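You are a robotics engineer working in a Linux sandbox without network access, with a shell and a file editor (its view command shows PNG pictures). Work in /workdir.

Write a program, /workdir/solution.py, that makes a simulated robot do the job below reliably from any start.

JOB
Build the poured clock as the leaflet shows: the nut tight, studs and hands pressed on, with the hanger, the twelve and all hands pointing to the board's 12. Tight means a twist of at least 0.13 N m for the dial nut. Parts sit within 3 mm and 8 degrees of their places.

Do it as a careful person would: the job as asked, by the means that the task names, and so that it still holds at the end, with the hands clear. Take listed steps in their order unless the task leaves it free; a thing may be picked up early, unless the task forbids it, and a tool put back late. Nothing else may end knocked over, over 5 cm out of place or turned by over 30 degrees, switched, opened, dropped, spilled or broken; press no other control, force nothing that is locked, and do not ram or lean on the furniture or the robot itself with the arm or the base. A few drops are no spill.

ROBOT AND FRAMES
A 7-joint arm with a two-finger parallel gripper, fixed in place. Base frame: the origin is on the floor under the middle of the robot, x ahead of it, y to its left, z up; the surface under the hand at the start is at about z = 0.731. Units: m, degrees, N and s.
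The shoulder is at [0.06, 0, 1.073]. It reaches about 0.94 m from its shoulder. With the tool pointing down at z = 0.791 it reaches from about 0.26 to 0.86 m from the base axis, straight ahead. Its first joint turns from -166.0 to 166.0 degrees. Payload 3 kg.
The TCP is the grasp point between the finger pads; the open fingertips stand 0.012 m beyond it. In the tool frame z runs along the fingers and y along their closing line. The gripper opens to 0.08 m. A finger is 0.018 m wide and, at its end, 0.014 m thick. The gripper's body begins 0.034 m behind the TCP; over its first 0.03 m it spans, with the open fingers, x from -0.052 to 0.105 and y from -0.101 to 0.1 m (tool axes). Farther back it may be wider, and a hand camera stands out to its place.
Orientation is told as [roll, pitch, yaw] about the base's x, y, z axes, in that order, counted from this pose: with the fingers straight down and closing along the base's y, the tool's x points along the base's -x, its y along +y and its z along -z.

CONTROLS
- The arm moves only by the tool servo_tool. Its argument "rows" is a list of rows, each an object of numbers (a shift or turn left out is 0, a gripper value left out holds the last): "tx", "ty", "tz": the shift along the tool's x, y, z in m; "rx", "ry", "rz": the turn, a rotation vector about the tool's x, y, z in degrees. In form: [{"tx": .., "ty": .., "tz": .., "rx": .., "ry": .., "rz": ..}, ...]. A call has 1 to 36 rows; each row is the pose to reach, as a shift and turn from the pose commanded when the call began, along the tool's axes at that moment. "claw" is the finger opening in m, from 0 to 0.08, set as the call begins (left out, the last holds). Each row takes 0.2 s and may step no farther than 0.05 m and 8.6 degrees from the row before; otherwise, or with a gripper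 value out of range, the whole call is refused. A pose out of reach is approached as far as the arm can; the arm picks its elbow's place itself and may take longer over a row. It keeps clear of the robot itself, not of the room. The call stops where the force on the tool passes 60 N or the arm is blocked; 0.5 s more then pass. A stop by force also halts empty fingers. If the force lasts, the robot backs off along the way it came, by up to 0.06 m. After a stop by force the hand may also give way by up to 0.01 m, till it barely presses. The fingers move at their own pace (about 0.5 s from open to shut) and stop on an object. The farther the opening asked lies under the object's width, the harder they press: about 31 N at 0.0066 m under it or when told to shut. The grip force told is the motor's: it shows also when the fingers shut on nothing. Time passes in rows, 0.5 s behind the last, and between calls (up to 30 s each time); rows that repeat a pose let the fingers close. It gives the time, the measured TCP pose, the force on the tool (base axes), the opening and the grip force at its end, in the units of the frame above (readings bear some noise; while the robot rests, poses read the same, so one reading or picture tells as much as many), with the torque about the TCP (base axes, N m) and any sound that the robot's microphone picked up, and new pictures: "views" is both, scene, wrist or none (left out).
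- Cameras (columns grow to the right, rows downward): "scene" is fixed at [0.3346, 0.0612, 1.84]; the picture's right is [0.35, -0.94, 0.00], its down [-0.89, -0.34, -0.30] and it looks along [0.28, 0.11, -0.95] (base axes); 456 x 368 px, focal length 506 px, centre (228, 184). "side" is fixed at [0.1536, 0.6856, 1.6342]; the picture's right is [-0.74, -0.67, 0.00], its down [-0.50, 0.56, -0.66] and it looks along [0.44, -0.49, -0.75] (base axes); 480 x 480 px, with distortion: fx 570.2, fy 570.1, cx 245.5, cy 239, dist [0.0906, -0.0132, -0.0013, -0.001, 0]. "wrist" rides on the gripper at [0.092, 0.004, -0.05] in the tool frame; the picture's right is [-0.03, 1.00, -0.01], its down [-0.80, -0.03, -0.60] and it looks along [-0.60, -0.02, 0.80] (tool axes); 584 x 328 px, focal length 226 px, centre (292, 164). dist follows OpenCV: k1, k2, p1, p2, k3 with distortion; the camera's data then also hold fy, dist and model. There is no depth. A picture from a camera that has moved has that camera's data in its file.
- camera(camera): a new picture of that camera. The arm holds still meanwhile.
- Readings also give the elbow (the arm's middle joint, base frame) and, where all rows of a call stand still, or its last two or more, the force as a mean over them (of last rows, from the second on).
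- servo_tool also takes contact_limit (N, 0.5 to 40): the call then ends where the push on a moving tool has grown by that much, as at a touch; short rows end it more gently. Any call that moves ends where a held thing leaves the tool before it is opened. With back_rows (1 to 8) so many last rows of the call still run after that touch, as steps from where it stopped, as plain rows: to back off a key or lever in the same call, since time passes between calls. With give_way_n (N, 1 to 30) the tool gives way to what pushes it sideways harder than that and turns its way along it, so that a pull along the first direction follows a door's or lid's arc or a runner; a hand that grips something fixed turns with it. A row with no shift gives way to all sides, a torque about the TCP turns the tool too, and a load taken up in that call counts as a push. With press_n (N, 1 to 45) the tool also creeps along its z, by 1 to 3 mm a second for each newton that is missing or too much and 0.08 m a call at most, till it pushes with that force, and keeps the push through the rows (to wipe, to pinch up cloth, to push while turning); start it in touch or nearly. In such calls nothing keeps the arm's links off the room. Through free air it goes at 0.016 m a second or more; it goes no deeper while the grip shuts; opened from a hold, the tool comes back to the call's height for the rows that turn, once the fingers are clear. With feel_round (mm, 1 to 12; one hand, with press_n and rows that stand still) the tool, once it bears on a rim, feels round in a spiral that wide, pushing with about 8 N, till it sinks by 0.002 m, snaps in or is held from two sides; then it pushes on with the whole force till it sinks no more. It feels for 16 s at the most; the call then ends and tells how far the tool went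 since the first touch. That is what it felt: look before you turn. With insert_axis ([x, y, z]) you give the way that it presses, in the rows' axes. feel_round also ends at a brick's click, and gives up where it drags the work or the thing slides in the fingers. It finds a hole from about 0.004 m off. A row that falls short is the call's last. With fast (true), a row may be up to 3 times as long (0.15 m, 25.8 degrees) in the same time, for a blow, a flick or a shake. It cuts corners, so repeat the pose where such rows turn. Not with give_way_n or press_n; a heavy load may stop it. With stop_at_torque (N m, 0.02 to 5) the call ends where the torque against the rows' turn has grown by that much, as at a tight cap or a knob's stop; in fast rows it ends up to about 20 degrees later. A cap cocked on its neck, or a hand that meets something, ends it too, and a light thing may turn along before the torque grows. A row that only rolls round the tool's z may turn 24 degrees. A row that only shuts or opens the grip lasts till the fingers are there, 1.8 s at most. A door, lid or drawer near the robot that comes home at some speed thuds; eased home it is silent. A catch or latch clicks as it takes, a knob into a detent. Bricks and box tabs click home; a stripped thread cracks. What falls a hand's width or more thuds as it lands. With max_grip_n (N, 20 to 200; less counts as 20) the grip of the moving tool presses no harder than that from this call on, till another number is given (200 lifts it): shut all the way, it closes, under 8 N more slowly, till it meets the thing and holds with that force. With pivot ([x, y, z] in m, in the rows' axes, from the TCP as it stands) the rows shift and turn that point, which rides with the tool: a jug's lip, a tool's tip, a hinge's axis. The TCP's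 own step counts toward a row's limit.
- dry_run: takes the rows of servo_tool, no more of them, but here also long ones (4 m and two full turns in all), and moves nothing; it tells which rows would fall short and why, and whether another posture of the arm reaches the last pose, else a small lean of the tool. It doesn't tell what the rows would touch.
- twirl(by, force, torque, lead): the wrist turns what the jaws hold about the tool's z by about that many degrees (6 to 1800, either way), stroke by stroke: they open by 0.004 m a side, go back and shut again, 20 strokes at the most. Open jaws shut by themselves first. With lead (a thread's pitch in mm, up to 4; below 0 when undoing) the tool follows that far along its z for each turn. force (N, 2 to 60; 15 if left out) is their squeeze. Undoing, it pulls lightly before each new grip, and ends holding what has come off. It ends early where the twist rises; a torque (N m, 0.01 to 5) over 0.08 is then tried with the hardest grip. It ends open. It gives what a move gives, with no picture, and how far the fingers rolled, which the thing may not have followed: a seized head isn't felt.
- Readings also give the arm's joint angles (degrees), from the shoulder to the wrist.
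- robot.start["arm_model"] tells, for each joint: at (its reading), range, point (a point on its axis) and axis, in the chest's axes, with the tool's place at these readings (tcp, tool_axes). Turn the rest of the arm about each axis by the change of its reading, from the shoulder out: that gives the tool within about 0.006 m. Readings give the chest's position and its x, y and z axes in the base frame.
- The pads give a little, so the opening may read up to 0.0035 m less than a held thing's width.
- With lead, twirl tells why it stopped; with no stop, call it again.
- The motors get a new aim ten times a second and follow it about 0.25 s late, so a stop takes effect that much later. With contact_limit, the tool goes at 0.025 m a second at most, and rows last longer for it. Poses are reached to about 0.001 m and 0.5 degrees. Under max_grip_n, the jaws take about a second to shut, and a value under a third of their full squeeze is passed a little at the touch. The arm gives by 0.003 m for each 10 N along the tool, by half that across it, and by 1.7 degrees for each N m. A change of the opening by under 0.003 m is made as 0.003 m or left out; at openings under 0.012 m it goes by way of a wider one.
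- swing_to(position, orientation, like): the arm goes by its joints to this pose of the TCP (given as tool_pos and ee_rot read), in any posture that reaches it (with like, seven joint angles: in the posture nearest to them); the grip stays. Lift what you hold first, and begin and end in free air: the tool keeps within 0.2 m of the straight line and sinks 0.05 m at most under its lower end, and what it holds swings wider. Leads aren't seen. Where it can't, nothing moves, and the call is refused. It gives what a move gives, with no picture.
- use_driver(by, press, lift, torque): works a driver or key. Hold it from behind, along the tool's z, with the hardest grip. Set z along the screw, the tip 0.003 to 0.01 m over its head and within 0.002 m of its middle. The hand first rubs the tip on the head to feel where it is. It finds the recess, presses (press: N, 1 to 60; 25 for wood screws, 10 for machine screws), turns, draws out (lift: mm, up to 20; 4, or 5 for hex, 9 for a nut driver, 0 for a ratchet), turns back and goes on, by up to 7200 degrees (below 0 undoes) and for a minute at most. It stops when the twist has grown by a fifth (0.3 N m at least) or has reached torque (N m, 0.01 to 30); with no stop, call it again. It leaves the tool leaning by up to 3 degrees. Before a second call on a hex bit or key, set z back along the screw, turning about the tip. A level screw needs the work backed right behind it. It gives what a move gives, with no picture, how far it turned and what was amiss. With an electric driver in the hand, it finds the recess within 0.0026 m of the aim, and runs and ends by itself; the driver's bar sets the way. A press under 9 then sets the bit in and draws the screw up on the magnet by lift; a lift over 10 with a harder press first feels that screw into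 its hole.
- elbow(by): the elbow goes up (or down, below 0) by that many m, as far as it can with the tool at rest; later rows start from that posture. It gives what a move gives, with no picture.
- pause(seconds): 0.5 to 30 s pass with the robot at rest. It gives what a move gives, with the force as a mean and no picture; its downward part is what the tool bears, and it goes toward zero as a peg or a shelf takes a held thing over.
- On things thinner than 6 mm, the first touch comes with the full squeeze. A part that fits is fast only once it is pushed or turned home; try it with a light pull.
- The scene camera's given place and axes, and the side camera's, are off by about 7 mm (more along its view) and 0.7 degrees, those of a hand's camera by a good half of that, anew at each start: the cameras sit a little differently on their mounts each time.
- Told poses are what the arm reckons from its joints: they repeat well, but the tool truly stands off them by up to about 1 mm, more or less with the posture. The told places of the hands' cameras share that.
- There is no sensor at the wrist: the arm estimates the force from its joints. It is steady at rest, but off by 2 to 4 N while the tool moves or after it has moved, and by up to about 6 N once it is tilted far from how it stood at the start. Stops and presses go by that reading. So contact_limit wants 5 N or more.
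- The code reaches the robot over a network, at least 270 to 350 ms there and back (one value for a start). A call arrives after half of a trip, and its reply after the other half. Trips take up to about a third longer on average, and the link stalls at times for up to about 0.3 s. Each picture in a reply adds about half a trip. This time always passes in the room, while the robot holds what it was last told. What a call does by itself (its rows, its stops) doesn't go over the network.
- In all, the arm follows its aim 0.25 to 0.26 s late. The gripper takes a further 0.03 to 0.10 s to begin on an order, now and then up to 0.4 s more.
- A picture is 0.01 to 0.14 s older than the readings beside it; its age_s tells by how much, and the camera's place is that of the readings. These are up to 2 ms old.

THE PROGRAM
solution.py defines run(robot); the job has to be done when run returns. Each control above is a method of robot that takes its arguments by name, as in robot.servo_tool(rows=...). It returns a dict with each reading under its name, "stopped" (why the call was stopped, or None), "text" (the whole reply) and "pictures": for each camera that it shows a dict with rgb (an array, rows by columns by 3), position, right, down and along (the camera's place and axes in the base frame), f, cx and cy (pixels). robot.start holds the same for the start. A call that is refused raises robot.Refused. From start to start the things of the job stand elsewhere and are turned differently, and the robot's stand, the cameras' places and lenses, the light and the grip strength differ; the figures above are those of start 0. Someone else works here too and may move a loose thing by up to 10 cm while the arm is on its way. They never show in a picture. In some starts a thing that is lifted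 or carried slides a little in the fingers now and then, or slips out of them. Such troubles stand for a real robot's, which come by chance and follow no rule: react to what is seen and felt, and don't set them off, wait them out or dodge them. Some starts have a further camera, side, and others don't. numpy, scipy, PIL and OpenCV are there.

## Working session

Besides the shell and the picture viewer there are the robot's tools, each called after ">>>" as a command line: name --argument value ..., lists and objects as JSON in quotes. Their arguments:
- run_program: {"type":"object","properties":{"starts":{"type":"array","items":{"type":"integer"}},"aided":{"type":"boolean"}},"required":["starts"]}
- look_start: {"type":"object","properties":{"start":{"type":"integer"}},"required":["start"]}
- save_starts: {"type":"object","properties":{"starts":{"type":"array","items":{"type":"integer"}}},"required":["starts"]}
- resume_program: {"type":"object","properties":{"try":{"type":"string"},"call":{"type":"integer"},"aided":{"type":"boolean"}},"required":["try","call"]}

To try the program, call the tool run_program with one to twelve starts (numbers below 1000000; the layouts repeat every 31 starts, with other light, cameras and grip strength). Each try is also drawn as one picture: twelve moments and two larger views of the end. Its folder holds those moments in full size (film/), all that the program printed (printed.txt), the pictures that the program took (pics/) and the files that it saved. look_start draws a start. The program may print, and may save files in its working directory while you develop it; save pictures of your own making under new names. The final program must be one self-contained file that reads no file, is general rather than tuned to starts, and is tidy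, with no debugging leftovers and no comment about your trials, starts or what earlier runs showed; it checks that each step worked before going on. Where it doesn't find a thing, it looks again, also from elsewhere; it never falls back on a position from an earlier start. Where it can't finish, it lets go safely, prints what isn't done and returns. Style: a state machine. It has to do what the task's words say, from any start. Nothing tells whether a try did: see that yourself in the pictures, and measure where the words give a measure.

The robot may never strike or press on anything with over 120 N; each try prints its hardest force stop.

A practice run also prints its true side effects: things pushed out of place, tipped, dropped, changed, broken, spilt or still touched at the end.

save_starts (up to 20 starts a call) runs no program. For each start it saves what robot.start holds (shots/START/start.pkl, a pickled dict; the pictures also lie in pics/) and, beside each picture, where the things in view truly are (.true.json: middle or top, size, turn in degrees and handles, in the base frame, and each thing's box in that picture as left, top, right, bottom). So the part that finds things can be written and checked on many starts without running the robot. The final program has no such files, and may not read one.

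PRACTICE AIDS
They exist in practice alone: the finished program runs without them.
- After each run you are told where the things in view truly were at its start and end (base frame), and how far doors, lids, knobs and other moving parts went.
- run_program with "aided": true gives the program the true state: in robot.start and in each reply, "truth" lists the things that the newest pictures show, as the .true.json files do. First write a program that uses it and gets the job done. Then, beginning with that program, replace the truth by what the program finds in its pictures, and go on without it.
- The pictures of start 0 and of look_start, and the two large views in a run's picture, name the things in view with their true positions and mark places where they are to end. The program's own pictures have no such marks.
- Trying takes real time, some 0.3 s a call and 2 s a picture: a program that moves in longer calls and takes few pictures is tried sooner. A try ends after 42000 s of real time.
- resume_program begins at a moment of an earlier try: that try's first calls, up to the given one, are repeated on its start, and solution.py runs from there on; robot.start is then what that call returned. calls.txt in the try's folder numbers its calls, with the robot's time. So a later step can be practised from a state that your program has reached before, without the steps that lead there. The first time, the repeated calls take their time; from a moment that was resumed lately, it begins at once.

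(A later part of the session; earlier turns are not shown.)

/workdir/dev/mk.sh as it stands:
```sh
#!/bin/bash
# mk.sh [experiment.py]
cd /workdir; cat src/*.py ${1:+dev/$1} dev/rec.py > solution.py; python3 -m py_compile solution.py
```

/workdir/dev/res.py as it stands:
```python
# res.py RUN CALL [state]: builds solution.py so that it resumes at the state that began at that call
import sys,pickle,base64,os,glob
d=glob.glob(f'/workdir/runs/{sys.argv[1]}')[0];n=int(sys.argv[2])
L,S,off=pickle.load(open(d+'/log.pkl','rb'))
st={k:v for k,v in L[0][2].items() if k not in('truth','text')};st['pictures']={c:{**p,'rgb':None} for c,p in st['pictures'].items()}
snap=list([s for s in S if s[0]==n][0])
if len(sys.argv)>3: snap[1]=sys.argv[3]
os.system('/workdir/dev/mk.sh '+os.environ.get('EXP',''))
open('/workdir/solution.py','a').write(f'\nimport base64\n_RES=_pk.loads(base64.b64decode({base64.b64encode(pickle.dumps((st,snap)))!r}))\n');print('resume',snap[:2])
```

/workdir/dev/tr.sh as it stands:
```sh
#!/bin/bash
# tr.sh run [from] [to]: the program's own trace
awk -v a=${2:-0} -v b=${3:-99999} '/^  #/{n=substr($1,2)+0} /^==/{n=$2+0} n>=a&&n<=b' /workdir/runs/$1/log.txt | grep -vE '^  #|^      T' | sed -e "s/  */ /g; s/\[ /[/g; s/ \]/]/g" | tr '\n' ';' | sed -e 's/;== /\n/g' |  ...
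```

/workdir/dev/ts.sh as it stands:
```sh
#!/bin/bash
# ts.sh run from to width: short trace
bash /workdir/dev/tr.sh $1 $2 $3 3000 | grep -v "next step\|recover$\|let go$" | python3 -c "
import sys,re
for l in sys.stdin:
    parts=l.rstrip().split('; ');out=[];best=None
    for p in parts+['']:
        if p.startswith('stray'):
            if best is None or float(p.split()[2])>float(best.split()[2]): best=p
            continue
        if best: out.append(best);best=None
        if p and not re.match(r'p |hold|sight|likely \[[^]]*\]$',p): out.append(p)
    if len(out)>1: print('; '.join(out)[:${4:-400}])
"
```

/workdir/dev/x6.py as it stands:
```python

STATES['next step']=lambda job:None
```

>>> resume_program --try "039_start28" --call 73 --aided true

```text
start 28: the program ran to its end; ended at 268 s after 48 calls; force stops 0; side effects: none; picture: runs/045_start28/film.png
truly, at the start (base frame, m): clock hanger middle [0.673, 0.465, 0.77], turned -47.0 degrees; rubber washer middle [0.597, 0.393, 0.768], turned -47.0 degrees; poured clock face middle [0.911, 0.125, 0.807], turned 112.0 degrees; brass washer middle [0.557, 0.435, 0.768], turned 146.0 degrees; dial nut middle [0.544, 0.345, 0.766], turned -44.0 degrees; hour stud middle [0.739, 0.079, 0.766], turned -65.0 degrees; hour stud middle [0.77, 0.045, 0.766], turned -113.0 degrees; hour stud middle [0.801, 0.012, 0.766], turned -106.0 degrees; hour stud middle [0.832, -0.021, 0.766], turned -69.0 degrees; hour hand middle [0.46, 0.424, 0.768], turned -14.0 degrees; minute hand middle [0.559, 0.516, 0.768], turned -47.0 degrees; second hand middle [0.465, 0.52, 0.769], turned -47.0 degrees
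truly, at the end (base frame, m): clock hanger middle [0.729, 0.306, 0.808], turned -47.0 degrees; rubber washer middle [0.674, 0.328, 0.753], turned -57.0 degrees; poured clock face middle [0.911, 0.125, 0.807], turned 112.0 degrees; brass washer middle [0.557, 0.435, 0.768], turned 146.0 degrees; dial nut middle [0.544, 0.345, 0.766], turned -44.0 degrees; hour hand middle [0.46, 0.424, 0.768], turned -14.0 degrees; minute hand middle [0.559, 0.516, 0.768], turned -47.0 degrees; second hand middle [0.465, 0.52, 0.769], turned -47.0 degrees; clock movement middle [0.716, 0.293, 0.825], turned -47.0 degrees; clock leaflet middle [0.892, 0.458, 0.869], turned -47.0 degrees; clock work board middle [0.702, 0.281, 0.777], turned -47.0 degrees
rubber washer, drag out: it cannot be reached where it lies
rubber washer, drag out: it cannot be reached where it lies
rubber washer, drag out: it cannot be reached where it lies
rubber washer, drag out: it cannot be reached where it lies
rubber washer, drag out: it cannot be reached where it lies
Not done: rubber washer, face, brass washer, dial nut, stud at 12, stud at 6, stud at 3, stud at 9, hour hand, minute hand, second hand
```

```bash
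cd /workdir/dev && EXP=x6.py python3 res.py 039_start11 118
```

```text
resume [118, 'find']
```

>>> resume_program --try "039_start11" --call 118 --aided true

```text
start 11: the program ran to its end; ended at 386 s after 62 calls; force stops 0; side effects: none; picture: runs/046_start11/film.png
truly, at the start (base frame, m): clock hanger middle [0.15, 0.771, 0.76], turned -3.0 degrees; rubber washer middle [0.144, 0.664, 0.758], turned -3.0 degrees; poured clock face middle [0.568, 0.683, 0.798], turned 166.0 degrees; brass washer middle [0.085, 0.668, 0.758], turned 161.0 degrees; dial nut middle [0.14, 0.592, 0.756], turned -178.0 degrees; hour stud middle [0.471, 0.531, 0.756], turned -83.0 degrees; hour stud middle [0.517, 0.529, 0.756], turned -122.0 degrees; hour stud middle [0.563, 0.526, 0.756], turned 26.0 degrees; hour stud middle [0.609, 0.523, 0.756], turned 88.0 degrees; hour hand middle [0.022, 0.589, 0.758], turned -10.0 degrees; minute hand middle [0.026, 0.724, 0.758], turned -176.0 degrees; second hand middle [-0.044, 0.666, 0.76], turned -3.0 degrees
truly, at the end (base frame, m): poured clock face middle [0.303, 0.675, 0.813], turned 0.0 degrees; brass washer middle [0.302, 0.675, 0.817], turned -140.0 degrees; dial nut middle [0.14, 0.592, 0.756], turned -178.0 degrees; hour stud middle [0.471, 0.531, 0.756], turned -83.0 degrees; hour hand middle [0.022, 0.589, 0.758], turned -10.0 degrees; minute hand middle [0.026, 0.724, 0.758], turned -176.0 degrees; second hand middle [-0.044, 0.666, 0.76], turned -3.0 degrees; clock movement middle [0.302, 0.675, 0.817], turned -3.0 degrees; clock work board middle [0.301, 0.655, 0.768], turned -3.0 degrees; clock leaflet middle [0.336, 0.929, 0.858], turned -3.0 degrees
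```

```bash
cd /workdir/dev && for r in 045_start28 046_start11; do bash ts.sh $r 0 999 300 | head -14; done
```

```text
== 73 rubber washer : find; stray 0.62 0.31 [-20.1 159.8 6.7] -165.0 0.0; likely [-0. 70. 0.] 1.10@-7,57; stray 1.12 0.81 [-7.5 56.4 -0.2] 0.0 0.0
86 rubber washer : drag out; TROUBLE drag out it cannot be reached where it lies
89 rubber washer : find; stray 1.14 0.76 [-7.5 56.6 -0.2] 0.0 0.0
93 rubber washer : drag out; TROUBLE drag out it cannot be reached where it lies
96 rubber washer : find; stray 1.12 0.81 [-7.3 56.1 -0.1] 0.0 0.0
100 rubber washer : drag out; TROUBLE drag out it cannot be reached where it lies
103 rubber washer : find; stray 1.12 0.82 [-7.4 56.5 -0.3] 0.0 0.0
107 rubber washer : drag out; TROUBLE drag out it cannot be reached where it lies
110 rubber washer : find; stray 1.14 0.79 [-7.4 56.3 -0.2] 0.0 0.0
114 rubber washer : drag out; TROUBLE drag out it cannot be reached where it lies
== 118 brass washer : find; stray 0.52 0.34 [-20.4 221.8 9.7] -180.0 0.0; likely [30 90 0] 1.16@-11,123; stray 1.11 0.93 [-11.8 123.7 -0.4] 0.0 0.0
130 brass washer : drag out; dragging 150 90 142.0
137 brass washer : find; stray 1.16 0.95 [-160.9 110.1 -0.2] 0.0 0.0
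142 brass washer : lay out; clearing 0 0 60
153 brass washer : find; stray 1.15 0.83 [-159.6 -115.1 -0.] 60.0 0.0
158 brass washer : grip; grasp 0 0.4 0 0 0 0; before grip 0.74 [0.1 0. 0.1]
167 brass washer : carry; in hand 0.84 0.15 0.0
173 brass washer : lower; lowered [0.1 0.5 -0.5] -0.65 [1.2 -1.4 0.6]
176 brass washer : check; check 0.83 0.78 [0.1 -0.1 0.2] 0.0
```

```bash
cd /workdir/dev && ./mk.sh
```

```text
(no output)
```

>>> run_program --starts '[42,48,50,51,53,44,34,36,40,46,49,31]' --aided true

```text
start 42: the program ran to its end; ended at 883 s after 481 calls; force stops 0; side effects: none; picture: runs/047_start42/film.png
truly, at the start (base frame, m): clock hanger middle [0.15, 0.771, 0.76], turned -3.0 degrees; rubber washer middle [0.144, 0.664, 0.758], turned -3.0 degrees; poured clock face middle [0.568, 0.683, 0.798], turned 166.0 degrees; brass washer middle [0.085, 0.668, 0.758], turned 161.0 degrees; dial nut middle [0.14, 0.592, 0.756], turned -178.0 degrees; hour stud middle [0.471, 0.531, 0.756], turned -83.0 degrees; hour stud middle [0.517, 0.528, 0.756], turned -123.0 degrees; hour stud middle [0.563, 0.526, 0.756], turned 26.0 degrees; hour stud middle [0.609, 0.523, 0.756], turned 88.0 degrees; hour hand middle [0.022, 0.589, 0.758], turned -10.0 degrees; minute hand middle [0.026, 0.724, 0.758], turned -176.0 degrees; second hand middle [-0.043, 0.666, 0.76], turned -3.0 degrees
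truly, at the end (base frame, m): clock hanger middle [0.305, 0.693, 0.799], turned -4.0 degrees; rubber washer middle [0.303, 0.675, 0.809], turned 10.0 degrees; poured clock face middle [0.303, 0.675, 0.813], turned -4.0 degrees; brass washer middle [0.302, 0.675, 0.817], turned 154.0 degrees; dial nut middle [0.303, 0.675, 0.821], turned -157.0 degrees; hour stud middle [0.308, 0.745, 0.819], turned -83.0 degrees; hour stud middle [0.373, 0.67, 0.819], turned -122.0 degrees; hour stud middle [0.298, 0.606, 0.819], turned 26.0 degrees; hour stud middle [0.234, 0.681, 0.819], turned 89.0 degrees; hour hand middle [0.303, 0.689, 0.829], turned -4.0 degrees; minute hand middle [0.304, 0.702, 0.836], turned -3.0 degrees; second hand middle [0.304, 0.704, 0.844], turned -4.0 degrees; clock movement middle [0.303, 0.675, 0.817], turned -3.0 degrees; clock work board middle [0.301, 0.655, 0.768], turned -3.0 degrees; clock leaflet middle [0.337, 0.929, 0.858], turned -3.0 degrees
hanger: done
rubber washer: done
face: done
brass washer: done
dial nut: done
stud at 12: done
stud at 6: done
stud at 3: done
stud at 9: done
hour hand: done
minute hand: done
second hand: done
The clock is built.

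start 48: the program ran to its end; ended at 895 s after 491 calls; force stops 0; side effects: none; picture: runs/047_start48/film.png
truly, at the start (base frame, m): clock hanger middle [0.759, 0.332, 0.762], turned -54.0 degrees; rubber washer middle [0.673, 0.27, 0.76], turned -54.0 degrees; poured clock face middle [0.961, -0.037, 0.8], turned -57.0 degrees; brass washer middle [0.639, 0.317, 0.76], turned 132.0 degrees; dial nut middle [0.615, 0.226, 0.758], turned -64.0 degrees; hour stud middle [0.776, -0.063, 0.758], turned -67.0 degrees; hour stud middle [0.802, -0.1, 0.758], turned -50.0 degrees; hour stud middle [0.829, -0.137, 0.758], turned -180.0 degrees; hour stud middle [0.856, -0.174, 0.758], turned -155.0 degrees; hour hand middle [0.536, 0.318, 0.76], turned 106.0 degrees; minute hand middle [0.651, 0.397, 0.76], turned -54.0 degrees; second hand middle [0.557, 0.414, 0.761], turned -54.0 degrees
truly, at the end (base frame, m): clock hanger middle [0.796, 0.166, 0.801], turned -57.0 degrees; rubber washer middle [0.78, 0.156, 0.81], turned -71.0 degrees; poured clock face middle [0.78, 0.156, 0.814], turned -54.0 degrees; brass washer middle [0.78, 0.156, 0.818], turned 128.0 degrees; dial nut middle [0.78, 0.156, 0.822], turned 73.0 degrees; hour stud middle [0.836, 0.196, 0.82], turned 23.0 degrees; hour stud middle [0.821, 0.1, 0.82], turned -49.0 degrees; hour stud middle [0.724, 0.115, 0.82], turned -179.0 degrees; hour stud middle [0.74, 0.211, 0.82], turned 100.0 degrees; hour hand middle [0.791, 0.164, 0.83], turned -54.0 degrees; minute hand middle [0.802, 0.172, 0.837], turned -54.0 degrees; second hand middle [0.804, 0.173, 0.845], turned -54.0 degrees; clock movement middle [0.78, 0.156, 0.818], turned -54.0 degrees; clock work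 board middle [0.764, 0.144, 0.77], turned -54.0 degrees; clock leaflet middle [0.976, 0.297, 0.861], turned -54.0 degrees
hanger: done
rubber washer: done
face: done
brass washer: done
dial nut: done
stud at 12: done
stud at 6: done
stud at 3: done
stud at 9: done
hour hand: done
minute hand: done
second hand: done
The clock is built.

start 50: the program ran to its end; ended at 786 s after 389 calls; force stops 0; side effects: none; picture: runs/047_start50/film.png
truly, at the start (base frame, m): clock hanger middle [0.721, 0.455, 0.771], turned -55.0 degrees; rubber washer middle [0.637, 0.396, 0.77], turned -55.0 degrees; poured clock face middle [0.906, 0.091, 0.808], turned -42.0 degrees; brass washer middle [0.604, 0.442, 0.769], turned 126.0 degrees; dial nut middle [0.578, 0.356, 0.768], turned 118.0 degrees; hour stud middle [0.733, 0.073, 0.767], turned 35.0 degrees; hour stud middle [0.759, 0.037, 0.767], turned -153.0 degrees; hour stud middle [0.784, 0.0, 0.767], turned 139.0 degrees; hour stud middle [0.81, -0.036, 0.767], turned -65.0 degrees; hour hand middle [0.508, 0.441, 0.769], turned 99.0 degrees; minute hand middle [0.616, 0.52, 0.769], turned -55.0 degrees; second hand middle [0.526, 0.537, 0.771], turned -55.0 degrees
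truly, at the end (base frame, m): clock hanger middle [0.644, 0.214, 0.761], turned -51.0 degrees; rubber washer middle [0.629, 0.203, 0.77], turned -64.0 degrees; poured clock face middle [0.63, 0.203, 0.774], turned -47.0 degrees; brass washer middle [0.63, 0.202, 0.778], turned 130.0 degrees; dial nut middle [0.63, 0.203, 0.782], turned 114.0 degrees; hour stud middle [0.679, 0.249, 0.78], turned 133.0 degrees; hour stud middle [0.759, 0.037, 0.767], turned -153.0 degrees; hour stud middle [0.581, 0.157, 0.78], turned 147.0 degrees; hour stud middle [0.19, 0.04, 0.052], turned -27.0 degrees; hour hand middle [0.508, 0.441, 0.769], turned 99.0 degrees; minute hand middle [0.617, 0.52, 0.769], turned -55.0 degrees; second hand middle [0.526, 0.537, 0.771], turned -55.0 degrees; clock work board middle [0.724, 0.273, 0.779], turned -55.0 degrees; clock movement middle [0.63, 0.203, 0.779], turned -46.0 degrees; clock leaflet middle [0.936, 0.423, 0.871], turned -55.0 degrees
hanger: done
rubber washer: done
face: done
brass washer: done
dial nut: done
stud at 12: done
stud at 6, lower: it does not go down on its seat
stud at 6, check: the clock does not look as it should
stud at 6, check: the clock does not look as it should
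stud at 6, check: the clock does not look as it should
stud at 6, check: the clock does not look as it should
stud at 6, check: the clock does not look as it should
stud at 6, check: the clock does not look as it should
Not done: stud at 6, stud at 3, stud at 9, hour hand, minute hand, second hand

start 51: the program ran to its end; ended at 903 s after 497 calls; force stops 0; side effects: none; picture: runs/047_start51/film.png
truly, at the start (base frame, m): clock hanger middle [0.739, 0.441, 0.767], turned -57.0 degrees; rubber washer middle [0.653, 0.386, 0.766], turned -57.0 degrees; poured clock face middle [0.908, 0.073, 0.804], turned -68.0 degrees; brass washer middle [0.622, 0.434, 0.765], turned 139.0 degrees; dial nut middle [0.593, 0.348, 0.764], turned -54.0 degrees; hour stud middle [0.734, 0.059, 0.763], turned -41.0 degrees; hour stud middle [0.758, 0.022, 0.763], turned 14.0 degrees; hour stud middle [0.782, -0.015, 0.763], turned 39.0 degrees; hour stud middle [0.805, -0.052, 0.763], turned 159.0 degrees; hour hand middle [0.527, 0.442, 0.765], turned -55.0 degrees; minute hand middle [0.639, 0.51, 0.765], turned -57.0 degrees; second hand middle [0.55, 0.531, 0.767], turned -57.0 degrees
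truly, at the end (base frame, m): clock hanger middle [0.765, 0.279, 0.805], turned -57.0 degrees; rubber washer middle [0.75, 0.269, 0.814], turned -73.0 degrees; poured clock face middle [0.75, 0.269, 0.818], turned -56.0 degrees; brass washer middle [0.75, 0.269, 0.821], turned 133.0 degrees; dial nut middle [0.75, 0.269, 0.825], turned 172.0 degrees; hour stud middle [0.806, 0.306, 0.823], turned 63.0 degrees; hour stud middle [0.787, 0.214, 0.823], turned 10.0 degrees; hour stud middle [0.695, 0.232, 0.823], turned 43.0 degrees; hour stud middle [0.713, 0.324, 0.823], turned 157.0 degrees; hour hand middle [0.761, 0.276, 0.833], turned -57.0 degrees; minute hand middle [0.772, 0.283, 0.839], turned -57.0 degrees; second hand middle [0.774, 0.284, 0.847], turned -58.0 degrees; clock movement middle [0.75, 0.269, 0.822], turned -57.0 degrees; clock work board middle [0.734, 0.259, 0.775], turned -57.0 degrees; clock leaflet middle [0.953, 0.399, 0.867], turned -57.0 degrees
hanger: done
rubber washer: done
face: done
brass washer: done
dial nut: done
stud at 12: done
stud at 6: done
stud at 3: done
stud at 9: done
hour hand: done
minute hand: done
second hand: done
The clock is built.

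start 53: the program ran to its end; ended at 913 s after 495 calls; force stops 0; side effects: none; picture: runs/047_start53/film.png
truly, at the start (base frame, m): clock hanger middle [0.691, 0.399, 0.761], turned -60.0 degrees; rubber washer middle [0.598, 0.344, 0.759], turned -60.0 degrees; poured clock face middle [0.854, -0.003, 0.8], turned 98.0 degrees; brass washer middle [0.567, 0.396, 0.759], turned -73.0 degrees; dial nut middle [0.535, 0.307, 0.757], turned 117.0 degrees; hour stud middle [0.67, -0.004, 0.757], turned -80.0 degrees; hour stud middle [0.694, -0.044, 0.757], turned 41.0 degrees; hour stud middle [0.718, -0.084, 0.757], turned 71.0 degrees; hour stud middle [0.741, -0.125, 0.757], turned 153.0 degrees; hour hand middle [0.462, 0.406, 0.759], turned 111.0 degrees; minute hand middle [0.589, 0.476, 0.759], turned -59.0 degrees; second hand middle [0.494, 0.502, 0.761], turned -60.0 degrees; clock movement middle [0.695, 0.218, 0.819], turned -60.0 degrees; clock work board middle [0.678, 0.208, 0.769], turned -60.0 degrees
truly, at the end (base frame, m): clock hanger middle [0.713, 0.226, 0.801], turned -62.0 degrees; rubber washer middle [0.696, 0.217, 0.81], turned -49.0 degrees; poured clock face middle [0.695, 0.218, 0.815], turned -61.0 degrees; brass washer middle [0.696, 0.218, 0.818], turned -80.0 degrees; dial nut middle [0.696, 0.217, 0.822], turned -118.0 degrees; hour stud middle [0.757, 0.251, 0.82], turned -78.0 degrees; hour stud middle [0.729, 0.156, 0.82], turned 42.0 degrees; hour stud middle [0.634, 0.184, 0.82], turned 71.0 degrees; hour stud middle [0.662, 0.279, 0.82], turned 155.0 degrees; hour hand middle [0.708, 0.224, 0.831], turned -60.0 degrees; minute hand middle [0.72, 0.231, 0.838], turned -60.0 degrees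; second hand middle [0.722, 0.232, 0.846], turned -60.0 degrees; clock movement middle [0.696, 0.217, 0.819], turned -60.0 degrees; clock work board middle [0.679, 0.208, 0.769], turned -60.0 degrees; clock leaflet middle [0.922, 0.334, 0.859], turned -60.0 degrees
hanger: done
rubber washer: done
face: done
brass washer: done
dial nut: done
stud at 12: done
stud at 6: done
stud at 3: done
stud at 9: done
hour hand: done
minute hand: done
second hand: done
The clock is built.

start 44: the program ran to its end; ended at 892 s after 491 calls; force stops 0; side effects: none; picture: runs/047_start44/film.png
truly, at the start (base frame, m): clock hanger middle [0.628, 0.623, 0.758], turned -45.0 degrees; rubber washer middle [0.558, 0.551, 0.756], turned -45.0 degrees; poured clock face middle [0.874, 0.307, 0.794], turned -51.0 degrees; brass washer middle [0.517, 0.59, 0.756], turned 144.0 degrees; dial nut middle [0.509, 0.501, 0.754], turned 138.0 degrees; hour stud middle [0.707, 0.254, 0.754], turned 150.0 degrees; hour stud middle [0.738, 0.224, 0.754], turned -179.0 degrees; hour stud middle [0.769, 0.193, 0.754], turned 9.0 degrees; hour stud middle [0.8, 0.163, 0.754], turned -142.0 degrees; hour hand middle [0.421, 0.567, 0.756], turned 143.0 degrees; minute hand middle [0.518, 0.672, 0.756], turned -26.0 degrees; second hand middle [0.426, 0.668, 0.757], turned -45.0 degrees; clock movement middle [0.676, 0.46, 0.811], turned -45.0 degrees
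truly, at the end (base frame, m): clock hanger middle [0.689, 0.473, 0.795], turned -45.0 degrees; rubber washer middle [0.677, 0.46, 0.804], turned -61.0 degrees; poured clock face middle [0.678, 0.461, 0.808], turned -42.0 degrees; brass washer middle [0.677, 0.46, 0.811], turned 147.0 degrees; dial nut middle [0.677, 0.46, 0.815], turned -6.0 degrees; hour stud middle [0.722, 0.509, 0.813], turned -64.0 degrees; hour stud middle [0.726, 0.416, 0.813], turned -179.0 degrees; hour stud middle [0.633, 0.412, 0.813], turned 9.0 degrees; hour stud middle [0.629, 0.505, 0.813], turned -142.0 degrees; hour hand middle [0.686, 0.469, 0.823], turned -45.0 degrees; minute hand middle [0.695, 0.479, 0.829], turned -44.0 degrees; second hand middle [0.697, 0.48, 0.837], turned -45.0 degrees; clock movement middle [0.677, 0.46, 0.812], turned -45.0 degrees; clock work board middle [0.664, 0.447, 0.765], turned -45.0 degrees; clock leaflet middle [0.845, 0.632, 0.858], turned -45.0 degrees
hanger: done
rubber washer: done
face: done
brass washer: done
dial nut: done
stud at 12: done
stud at 6: done
stud at 3: done
stud at 9: done
hour hand: done
minute hand: done
second hand: done
The clock is built.

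start 34: the program ran to its end; ended at 951 s after 508 calls; force stops 0; side effects: none; picture: runs/047_start34/film.png
truly, at the start (base frame, m): clock hanger middle [0.788, 0.085, 0.757], turned -79.0 degrees; rubber washer middle [0.685, 0.065, 0.756], turned -79.0 degrees; poured clock face middle [0.815, -0.333, 0.795], turned 96.0 degrees; brass washer middle [0.676, 0.122, 0.755], turned -107.0 degrees; dial nut middle [0.615, 0.053, 0.754], turned -90.0 degrees; hour stud middle [0.64, -0.275, 0.753], turned -173.0 degrees; hour stud middle [0.649, -0.32, 0.753], turned 51.0 degrees; hour stud middle [0.657, -0.364, 0.753], turned -103.0 degrees; hour stud middle [0.666, -0.408, 0.753], turned -113.0 degrees; hour hand middle [0.578, 0.162, 0.755], turned 122.0 degrees; minute hand middle [0.718, 0.188, 0.755], turned -79.0 degrees; second hand middle [0.641, 0.242, 0.757], turned -79.0 degrees; clock movement middle [0.734, -0.082, 0.813], turned -79.0 degrees; clock work board middle [0.715, -0.085, 0.765], turned -79.0 degrees
truly, at the end (base frame, m): clock hanger middle [0.752, -0.079, 0.796], turned -81.0 degrees; rubber washer middle [0.734, -0.082, 0.805], turned -98.0 degrees; poured clock face middle [0.735, -0.082, 0.809], turned -80.0 degrees; brass washer middle [0.735, -0.082, 0.812], turned -113.0 degrees; dial nut middle [0.734, -0.082, 0.816], turned -31.0 degrees; hour stud middle [0.801, -0.07, 0.814], turned -172.0 degrees; hour stud middle [0.747, -0.149, 0.814], turned 49.0 degrees; hour stud middle [0.668, -0.094, 0.814], turned -103.0 degrees; hour stud middle [0.722, -0.015, 0.814], turned -113.0 degrees; hour hand middle [0.748, -0.079, 0.824], turned -79.0 degrees; minute hand middle [0.761, -0.076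, 0.831], turned -78.0 degrees; second hand middle [0.763, -0.077, 0.839], turned -79.0 degrees; clock movement middle [0.734, -0.082, 0.813], turned -79.0 degrees; clock work board middle [0.715, -0.085, 0.765], turned -79.0 degrees; clock leaflet middle [0.97, -0.035, 0.856], turned -79.0 degrees
hanger: done
rubber washer: done
face: done
brass washer: done
dial nut: done
stud at 12: done
stud at 6: done
stud at 3: done
stud at 9: done
hour hand: done
minute hand: done
second hand: done
The clock is built.

start 36: the program ran to its end; ended at 820 s after 463 calls; force stops 0; side effects: none; picture: runs/047_start36/film.png
truly, at the start (base frame, m): clock hanger middle [0.787, 0.11, 0.76], turned -79.0 degrees; rubber washer middle [0.68, 0.089, 0.758], turned -79.0 degrees; poured clock face middle [0.817, -0.32, 0.799], turned -71.0 degrees; brass washer middle [0.668, 0.148, 0.758], turned 96.0 degrees; dial nut middle [0.607, 0.073, 0.756], turned -68.0 degrees; hour stud middle [0.633, -0.266, 0.756], turned -115.0 degrees; hour stud middle [0.642, -0.312, 0.756], turned -69.0 degrees; hour stud middle [0.651, -0.358, 0.756], turned 145.0 degrees; hour stud middle [0.66, -0.404, 0.756], turned -127.0 degrees; hour hand middle [0.57, 0.185, 0.758], turned 88.0 degrees; minute hand middle [0.714, 0.217, 0.758], turned -79.0 degrees; second hand middle [0.634, 0.273, 0.76], turned -79.0 degrees; clock movement middle [0.731, -0.064, 0.818], turned -79.0 degrees
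truly, at the end (base frame, m): clock hanger middle [0.749, -0.059, 0.8], turned -79.0 degrees; rubber washer middle [0.73, -0.063, 0.81], turned -71.0 degrees; poured clock face middle [0.731, -0.063, 0.814], turned -80.0 degrees; brass washer middle [0.73, -0.063, 0.818], turned 89.0 degrees; dial nut middle [0.73, -0.064, 0.822], turned -56.0 degrees; hour stud middle [0.8, -0.051, 0.82], turned -116.0 degrees; hour stud middle [0.743, -0.133, 0.82], turned -69.0 degrees; hour stud middle [0.661, -0.075, 0.82], turned 145.0 degrees; hour stud middle [0.718, 0.007, 0.82], turned -127.0 degrees; hour hand middle [0.744, -0.061, 0.83], turned -78.0 degrees; minute hand middle [0.758, -0.058, 0.837], turned -78.0 degrees; second hand middle [0.76, -0.058, 0.845], turned -80.0 degrees; clock movement middle [0.73, -0.064, 0.818], turned -79.0 degrees; clock work board middle [0.711, -0.068, 0.768], turned -79.0 degrees; clock leaflet middle [0.982, -0.029, 0.858], turned -79.0 degrees
hanger: done
rubber washer: done
face: done
brass washer: done
dial nut: done
stud at 12: done
stud at 6: done
stud at 3: done
stud at 9: done
hour hand: done
minute hand: done
second hand: done
The clock is built.

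start 40: the program ran to its end; ended at 1023 s after 524 calls; force stops 0; side effects: none; picture: runs/047_start40/film.png
truly, at the start (base frame, m): clock hanger middle [0.791, -0.014, 0.773], turned -86.0 degrees; rubber washer middle [0.686, -0.02, 0.771], turned -86.0 degrees; poured clock face middle [0.762, -0.429, 0.81], turned -103.0 degrees; brass washer middle [0.682, 0.037, 0.771], turned -92.0 degrees; dial nut middle [0.616, -0.025, 0.769], turned 105.0 degrees; hour stud middle [0.597, -0.353, 0.769], turned 18.0 degrees; hour stud middle [0.599, -0.398, 0.769], turned 179.0 degrees; hour stud middle [0.602, -0.443, 0.769], turned 19.0 degrees; hour stud middle [0.605, -0.488, 0.769], turned 42.0 degrees; hour hand middle [0.596, 0.093, 0.771], turned 111.0 degrees; minute hand middle [0.735, 0.098, 0.771], turned -86.0 degrees; second hand middle [0.665, 0.161, 0.773], turned -86.0 degrees
truly, at the end (base frame, m): clock hanger middle [0.734, -0.171, 0.811], turned -85.0 degrees; rubber washer middle [0.715, -0.173, 0.821], turned -102.0 degrees; poured clock face middle [0.716, -0.173, 0.825], turned -86.0 degrees; brass washer middle [0.716, -0.173, 0.828], turned -103.0 degrees; dial nut middle [0.716, -0.173, 0.832], turned -18.0 degrees; hour stud middle [0.784, -0.168, 0.83], turned 19.0 degrees; hour stud middle [0.721, -0.241, 0.83], turned 178.0 degrees; hour stud middle [0.648, -0.178, 0.83], turned 18.0 degrees; hour stud middle [0.711, -0.105, 0.83], turned 42.0 degrees; hour hand middle [0.729, -0.172, 0.84], turned -86.0 degrees; minute hand middle [0.742, -0.171, 0.847], turned -87.0 degrees; second hand middle [0.744, -0.171, 0.855], turned -86.0 degrees; clock movement middle [0.716, -0.173, 0.829], turned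 -86.0 degrees; clock work board middle [0.696, -0.174, 0.781], turned -86.0 degrees; clock leaflet middle [0.955, -0.157, 0.872], turned -86.0 degrees
hanger: done
rubber washer: done
face: done
brass washer: done
dial nut: done
stud at 12: done
stud at 6: done
stud at 3: done
stud at 9: done
hour hand: done
minute hand: done
second hand: done
The clock is built.

start 46: the program ran to its end; ended at 944 s after 501 calls; force stops 0; side effects: none; picture: runs/047_start46/film.png
truly, at the start (base frame, m): clock hanger middle [0.617, 0.583, 0.763], turned -37.0 degrees; rubber washer middle [0.554, 0.5, 0.761], turned -37.0 degrees; poured clock face middle [0.906, 0.292, 0.8], turned 117.0 degrees; brass washer middle [0.507, 0.535, 0.76], turned 161.0 degrees; dial nut middle [0.512, 0.445, 0.759], turned -39.0 degrees; hour stud middle [0.745, 0.217, 0.758], turned -134.0 degrees; hour stud middle [0.781, 0.19, 0.758], turned -173.0 degrees; hour stud middle [0.817, 0.163, 0.758], turned 7.0 degrees; hour stud middle [0.852, 0.135, 0.758], turned -146.0 degrees; hour hand middle [0.412, 0.502, 0.761], turned 154.0 degrees; minute hand middle [0.497, 0.614, 0.761], turned -37.0 degrees; second hand middle [0.404, 0.603, 0.762], turned -37.0 degrees
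truly, at the end (base frame, m): clock hanger middle [0.699, 0.438, 0.801], turned -40.0 degrees; rubber washer middle [0.687, 0.424, 0.81], turned -52.0 degrees; poured clock face middle [0.687, 0.424, 0.814], turned -37.0 degrees; brass washer middle [0.687, 0.424, 0.817], turned 156.0 degrees; dial nut middle [0.687, 0.424, 0.821], turned -146.0 degrees; hour stud middle [0.728, 0.478, 0.819], turned 2.0 degrees; hour stud middle [0.741, 0.383, 0.819], turned -173.0 degrees; hour stud middle [0.646, 0.37, 0.819], turned 7.0 degrees; hour stud middle [0.633, 0.465, 0.819], turned 110.0 degrees; hour hand middle [0.695, 0.435, 0.829], turned -37.0 degrees; minute hand middle [0.703, 0.445, 0.836], turned -37.0 degrees; second hand middle [0.704, 0.447, 0.844], turned -37.0 degrees; clock movement middle [0.687, 0.424, 0.818], turned -37.0 degrees; clock work board middle [0.675, 0.408, 0.77], turned -37.0 degrees; clock leaflet middle [0.815, 0.636, 0.862], turned -37.0 degrees
hanger: done
rubber washer: done
face: done
brass washer: done
dial nut: done
stud at 12: done
stud at 6: done
stud at 3: done
stud at 9: done
hour hand: done
minute hand: done
second hand: done
The clock is built.

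start 49: the program ran to its end; ended at 815 s after 450 calls; force stops 0; side effects: none; picture: runs/047_start49/film.png
truly, at the start (base frame, m): clock hanger middle [0.759, 0.009, 0.754], turned -89.0 degrees; rubber washer middle [0.659, 0.007, 0.752], turned -89.0 degrees; poured clock face middle [0.712, -0.387, 0.79], turned 105.0 degrees; brass washer middle [0.659, 0.062, 0.752], turned 84.0 degrees; dial nut middle [0.588, 0.006, 0.75], turned 86.0 degrees; hour stud middle [0.557, -0.309, 0.75], turned -129.0 degrees; hour stud middle [0.557, -0.352, 0.75], turned 117.0 degrees; hour stud middle [0.558, -0.395, 0.75], turned 163.0 degrees; hour stud middle [0.559, -0.439, 0.75], turned 116.0 degrees; hour hand middle [0.578, 0.115, 0.752], turned 82.0 degrees; minute hand middle [0.71, 0.121, 0.752], turned -68.0 degrees; second hand middle [0.647, 0.183, 0.753], turned -89.0 degrees; clock movement middle [0.679, -0.14, 0.807], turned -89.0 degrees; clock work board middle [0.661, -0.141, 0.761], turned -89.0 degrees
truly, at the end (base frame, m): clock hanger middle [0.696, -0.141, 0.791], turned -92.0 degrees; rubber washer middle [0.678, -0.14, 0.8], turned -104.0 degrees; poured clock face middle [0.679, -0.14, 0.804], turned -91.0 degrees; brass washer middle [0.678, -0.14, 0.807], turned 77.0 degrees; dial nut middle [0.679, -0.14, 0.811], turned 167.0 degrees; hour stud middle [0.744, -0.142, 0.809], turned -123.0 degrees; hour stud middle [0.677, -0.206, 0.809], turned 120.0 degrees; hour stud middle [0.613, -0.139, 0.809], turned 168.0 degrees; hour stud middle [0.68, -0.075, 0.809], turned 120.0 degrees; hour hand middle [0.692, -0.14, 0.819], turned -89.0 degrees; minute hand middle [0.705, -0.14, 0.825], turned -90.0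 degrees; second hand middle [0.707, -0.14, 0.833], turned -89.0 degrees; clock movement middle [0.679, -0.14, 0.808], turned -89.0 degrees; clock work board middle [0.661, -0.14, 0.761], turned -89.0 degrees; clock leaflet middle [0.92, -0.137, 0.854], turned -89.0 degrees
hanger: done
rubber washer: done
face: done
brass washer: done
dial nut: done
stud at 12: done
stud at 6: done
stud at 3: done
stud at 9: done
hour hand: done
minute hand: done
second hand: done
The clock is built.

start 31: the program ran to its end; ended at 2559 s after 971 calls; force stops 0; side effects: none; picture: runs/047_start31/film.png
truly, at the start (base frame, m): clock hanger middle [0.712, 0.404, 0.764], turned -60.0 degrees; rubber washer middle [0.623, 0.352, 0.763], turned -60.0 degrees; poured clock face middle [0.87, 0.022, 0.801], turned -56.0 degrees; brass washer middle [0.593, 0.401, 0.762], turned -64.0 degrees; dial nut middle [0.56, 0.316, 0.761], turned 118.0 degrees; hour stud middle [0.691, 0.019, 0.76], turned -50.0 degrees; hour stud middle [0.713, -0.02, 0.76], turned -127.0 degrees; hour stud middle [0.735, -0.058, 0.76], turned 94.0 degrees; hour stud middle [0.758, -0.097, 0.76], turned 160.0 degrees; hour hand middle [0.493, 0.41, 0.762], turned 126.0 degrees; minute hand middle [0.614, 0.482, 0.762], turned -59.0 degrees; second hand middle [0.524, 0.503, 0.764], turned -60.0 degrees; clock movement middle [0.716, 0.231, 0.819], turned -60.0 degrees; clock work board middle [0.699, 0.221, 0.772], turned -60.0 degrees
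truly, at the end (base frame, m): clock hanger middle [0.735, 0.247, 0.802], turned -60.0 degrees; rubber washer middle [0.72, 0.238, 0.811], turned -76.0 degrees; poured clock face middle [0.72, 0.238, 0.815], turned -59.0 degrees; brass washer middle [0.72, 0.238, 0.819], turned -68.0 degrees; dial nut middle [0.72, 0.238, 0.823], turned 168.0 degrees; hour stud middle [0.777, 0.273, 0.821], turned -49.0 degrees; hour stud middle [0.755, 0.18, 0.821], turned -126.0 degrees; hour stud middle [0.685, 0.295, 0.821], turned 56.0 degrees; hour stud middle [0.662, 0.203, 0.821], turned 161.0 degrees; hour hand middle [0.732, 0.244, 0.831], turned -60.0 degrees; minute hand middle [0.743, 0.251, 0.837], turned -60.0 degrees; second hand middle [0.748, 0.232, 0.822], turned 41.0 degrees; clock movement middle [0.72, 0.238, 0.82], turned -60.0 degrees; clock work board middle [0.704, 0.228, 0.772], turned -60.0 degrees; clock leaflet middle [0.928, 0.354, 0.864], turned -60.0 degrees
hanger: done
rubber washer: done
face: done
brass washer: done
dial nut: done
stud at 12: done
stud at 6, carry: a move was stopped in row 8: the held thing left the tool; the commanded pose is now the measured one
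stud at 9: done
stud at 6: done
stud at 3: done
hour hand: done
minute hand: done
second hand, carry: a move was stopped in row 11: the held thing left the tool; the commanded pose is now the measured one
second hand, find: it is nowhere to be seen
second hand, find: it is nowhere to be seen
second hand, find: it is nowhere to be seen
second hand, find: it is nowhere to be seen
Not done: second hand
```

```bash
cd /workdir/dev && bash sm.sh 047 | cut -c1-900
```

```text
--- 047_start31
--- 047_start34
face in hand scene 0.88 [ 0.4 -3.4 0. ] 3.69; 418 hour hand felt; strokes 0:280 1:56 2:17 3:13; press 29 39 29 21 28 22 14
--- 047_start36
--- 047_start40
--- 047_start42
--- 047_start44
--- 047_start46
--- 047_start48
--- 047_start49
--- 047_start50
face in hand scene 0.79 [ 0.4 -2.6 0. ] 3.06; 305 stud at 6:find; 316 stud at 6:grip; 326 stud at 6:carry; 332 stud at 6:lower; 332 stud at 6 felt; 332 stud at 6 felt; 332 stud at 6 felt; 332 stud at 6 felt; 332 stud at 6 lower it does not go down on its seat; 340 stud at 6:recover; 343 stud at 6:check; 343 stud at 6 check the clock does not look as it should; 347 stud at 6:recover; 350 stud at 6:check; 350 stud at 6 check the clock does not look as it should; 354 stud at 6:recover; 357 stud at 6:check; 357 stud at 6 check the clock does not look as it should; 361 stud at 6:recover; 364 stud at 6:check; 364 stud at 6 check the clock does not look as it should; 368 stud at 6:recover; 371 stud at 6:check; 371 stud at 6 check the clock does not look as it should; 375 stud at 6:recover; 378 stud at 6:check; 378 stud at 6 check the clock does not look as it should; 382 stud at 6:recover; stro
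--- 047_start51
--- 047_start53
Traceback (most recent call last):
  File "<stdin>", line 12, in <module>
ValueError: could not convert string to float: 'again'
Traceback (most recent call last):
  File "<stdin>", line 12, in <module>
ValueError: could not convert string to float: 'again'
Traceback (most recent call last):
  File "<stdin>", line 12, in <module>
ValueError: could not convert string to float: 'again'
Traceback (most recent call last):
  File "<stdin>", line 12, in <module>
ValueError: could not convert string to float: 'again'
Traceback (most recent call last):
  File "<stdin>", line 12, in <module>
ValueError: could not convert string to float: 'again'
Traceback (most recent call last):
  File "<stdin>", line 12, in <module>
ValueError: could not convert string to float: 'again'
Traceback (most recent call last):
  File "<stdin>", line 12, in <module>
ValueError: could not convert string to float: 'again'
Traceback (most recent call last):
  File "<stdin>", line 12, in <module>
ValueError: could not convert string to float: 'again'
Traceback (most recent call last):
  File "<stdin>", line 12, in <module>
ValueError: could not convert string to float: 'again'
Traceback (most recent call last):
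  File "<stdin>", line 12, in <module>
ValueError: could not convert string to float: 'again'
```

```bash
cd /workdir && ls && ls dev && wc -l src/* && ls tries 2>/dev/null | tail -15
```

```text
__pycache__
dev
pics
runs
shots
solution.py
src
start0
v
base0.py
cal4.pkl
e1.py
e2.py
e3.py
e3a.py
e4.py
e5.py
ed.py
fit1.py
fit2.py
fit3.py
fit4.py
fit5.py
geo.py
lg.sh
lib.py
linkage.py
mk.sh
mkstate.py
mont.py
nut.py
ortho.py
rec.py
replay.py
replay_old.py
res.py
show.py
sm.sh
src_ctx2
src_ctx5a
state.py
t1.py
t10.py
t11.py
t12.py
t13.py
t14.py
t15.py
t16.py
t17.py
t18.py
t19.py
t2.py
t20.py
t3.py
t4.py
t5.py
t6.py
t7.py
t8.py
t9.py
t_board.py
tab.py
tr.sh
truth.py
ts.sh
tt.sh
x1.py
x2.py
x3.py
x4.py
x5.py
x6.py
  149 src/10_geometry.py
  201 src/20_kit.py
  190 src/30_vision.py
  181 src/40_arm.py
   54 src/45_room.py
   80 src/50_calibrate.py
  230 src/60_bench.py
   86 src/70_face.py
   29 src/75_nut.py
  149 src/80_job.py
  396 src/85_states.py
 1745 total
```

```bash
cd /workdir/dev && cat mk.sh sm.sh ts.sh tt.sh lg.sh tr.sh ed.py res.py
```

```text
#!/bin/bash
# mk.sh [experiment.py]
cd /workdir; cat src/*.py ${1:+dev/$1} dev/rec.py > solution.py; python3 -m py_compile solution.py
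#!/bin/bash
# sm.sh NNN: one line of states for each try of a run, with troubles and what was repeated
for d in /workdir/runs/$1_start*; do echo "--- $(basename $d)"; python3 - $d <<'P'
import sys,re,collections
t=open(sys.argv[1]+'/log.txt').read()
seen=collections.Counter();out=[]
for blk in t.split('\n== ')[1:]:
    head=blk.split('\n')[0];n,rest=head.split(' ',1);seen[rest]+=1
    odd=seen[rest]>1 and not re.search('face : (find|turn)',rest) or re.search('recover|press down|straighten|slacken',rest)
    if odd: out.append(head.replace(' : ',':'))
    for l in blk.split('\n'):
        if 'TROUBLE' in l: out.append(n+' '+rest.split(' :')[0]+l[9:90])
        if l.startswith('  felt'): out.append(n+' '+rest.split(' :')[0]+' felt')
        m=re.match(r'  in hand (\S+) (\S+) (\S+)',l)
        if m and (float(m[1])<.6 or abs(float(m[2]))>1.8 or abs(float(m[3]))>1): out.append(n+' '+rest.split(' :')[0]+l[1:])
        if l.startswith('  face in hand'): out.append(re.sub(' +',' ',l[2:]))
out.append('strokes '+' '.join(a+':'+b for a,b in re.findall(r'stroke (\d) (-?\d+)',t)))
out.append('press '+' '.join(re.findall(r'  p .*?([\d.]+) *\]\n',b)[-1].split('.')[0] for b in t.split('\n== ') if '\n  p ' in b))
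print('; '.join(out))
P
done
#!/bin/bash
# ts.sh run from to width: short trace
bash /workdir/dev/tr.sh $1 $2 $3 3000 | grep -v "next step\|recover$\|let go$" | python3 -c "
import sys,re
for l in sys.stdin:
    parts=l.rstrip().split('; ');out=[];best=None
    for p in parts+['']:
        if p.startswith('stray'):
            if best is None or float(p.split()[2])>float(best.split()[2]): best=p
            continue
        if best: out.append(best);best=None
        if p and not re.match(r'p |hold|sight|likely \[[^]]*\]$',p): out.append(p)
    if len(out)>1: print('; '.join(out)[:${4:-400}])
"
#!/bin/bash
# tt.sh run from to pattern: truth changes with the call numbers
awk -v a=$2 -v b=$3 -v p="$4" '/^  #/{n=substr($1,2)+0} n>=a&&n<=b&&/^      T/&&$0~p{print "#" n,$0}' /workdir/runs/$1/log.txt | sed -e 's/  */ /g; s/T \(poured \)\?\(clock \)\?\(hour s\)\?//; s/\[ /[/g; s/ \]/]/g; s/ tilt 0//; s/ z \[.*//; s/ washer//' | tr '\n' ';'; echo
#!/bin/bash
# lg.sh run from to
awk -v a=$2 -v b=${3:-99999} '/^  #/{n=substr($1,2)+0} n>=a&&n<=b' /workdir/runs/$1/log.txt | grep -v ' camera ' | sed -e "s/{'mean force[^}]*}//; s/'//g; s/ servo / /; s/rows: /r/; s/contact_limit: /cl/; s/  */ /g; s/\[ /[/g; s/clock //; s/ washer//; s/the force on the tool changed by as much as was asked.*/touch/" | cut -c1-${4:-170}
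#!/bin/bash
# tr.sh run [from] [to]: the program's own trace
awk -v a=${2:-0} -v b=${3:-99999} '/^  #/{n=substr($1,2)+0} /^==/{n=$2+0} n>=a&&n<=b' /workdir/runs/$1/log.txt | grep -vE '^  #|^      T' | sed -e "s/  */ /g; s/\[ /[/g; s/ \]/]/g" | tr '\n' ';' | sed -e 's/;== /\n/g' | cut -c1-${4:-420}; echo
def sub(name,a,b):
    import glob
    path=glob.glob(f'/workdir/src/{name}*.py')[0]
    t=open(path).read(); assert t.count(a)==1,(path,a,t.count(a)); open(path,'w').write(t.replace(a,b))
def redef(name,head,new):
    """replaces the def/class that starts with head (with its indent)"""
    import glob,re
    path=glob.glob(f'/workdir/src/{name}*.py')[0];t=open(path).read();assert t.count('\n'+head)==1,(head,t.count('\n'+head))
    a=t.index('\n'+head)+1;ind=len(head)-len(head.lstrip())
    m=re.search(r'\n+ {0,%d}[^ \n]'%ind,t[a:]);b=a+m.start() if m else len(t)-1
    open(path,'w').write(t[:a]+new.strip('\n')+t[b:])
# res.py RUN CALL [state]: builds solution.py so that it resumes at the state that began at that call
import sys,pickle,base64,os,glob
d=glob.glob(f'/workdir/runs/{sys.argv[1]}')[0];n=int(sys.argv[2])
L,S,off=pickle.load(open(d+'/log.pkl','rb'))
st={k:v for k,v in L[0][2].items() if k not in('truth','text')};st['pictures']={c:{**p,'rgb':None} for c,p in st['pictures'].items()}
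snap=list([s for s in S if s[0]==n][0])
if len(sys.argv)>3: snap[1]=sys.argv[3]
os.system('/workdir/dev/mk.sh '+os.environ.get('EXP',''))
open('/workdir/solution.py','a').write(f'\nimport base64\n_RES=_pk.loads(base64.b64decode({base64.b64encode(pickle.dumps((st,snap)))!r}))\n');print('resume',snap[:2])
```

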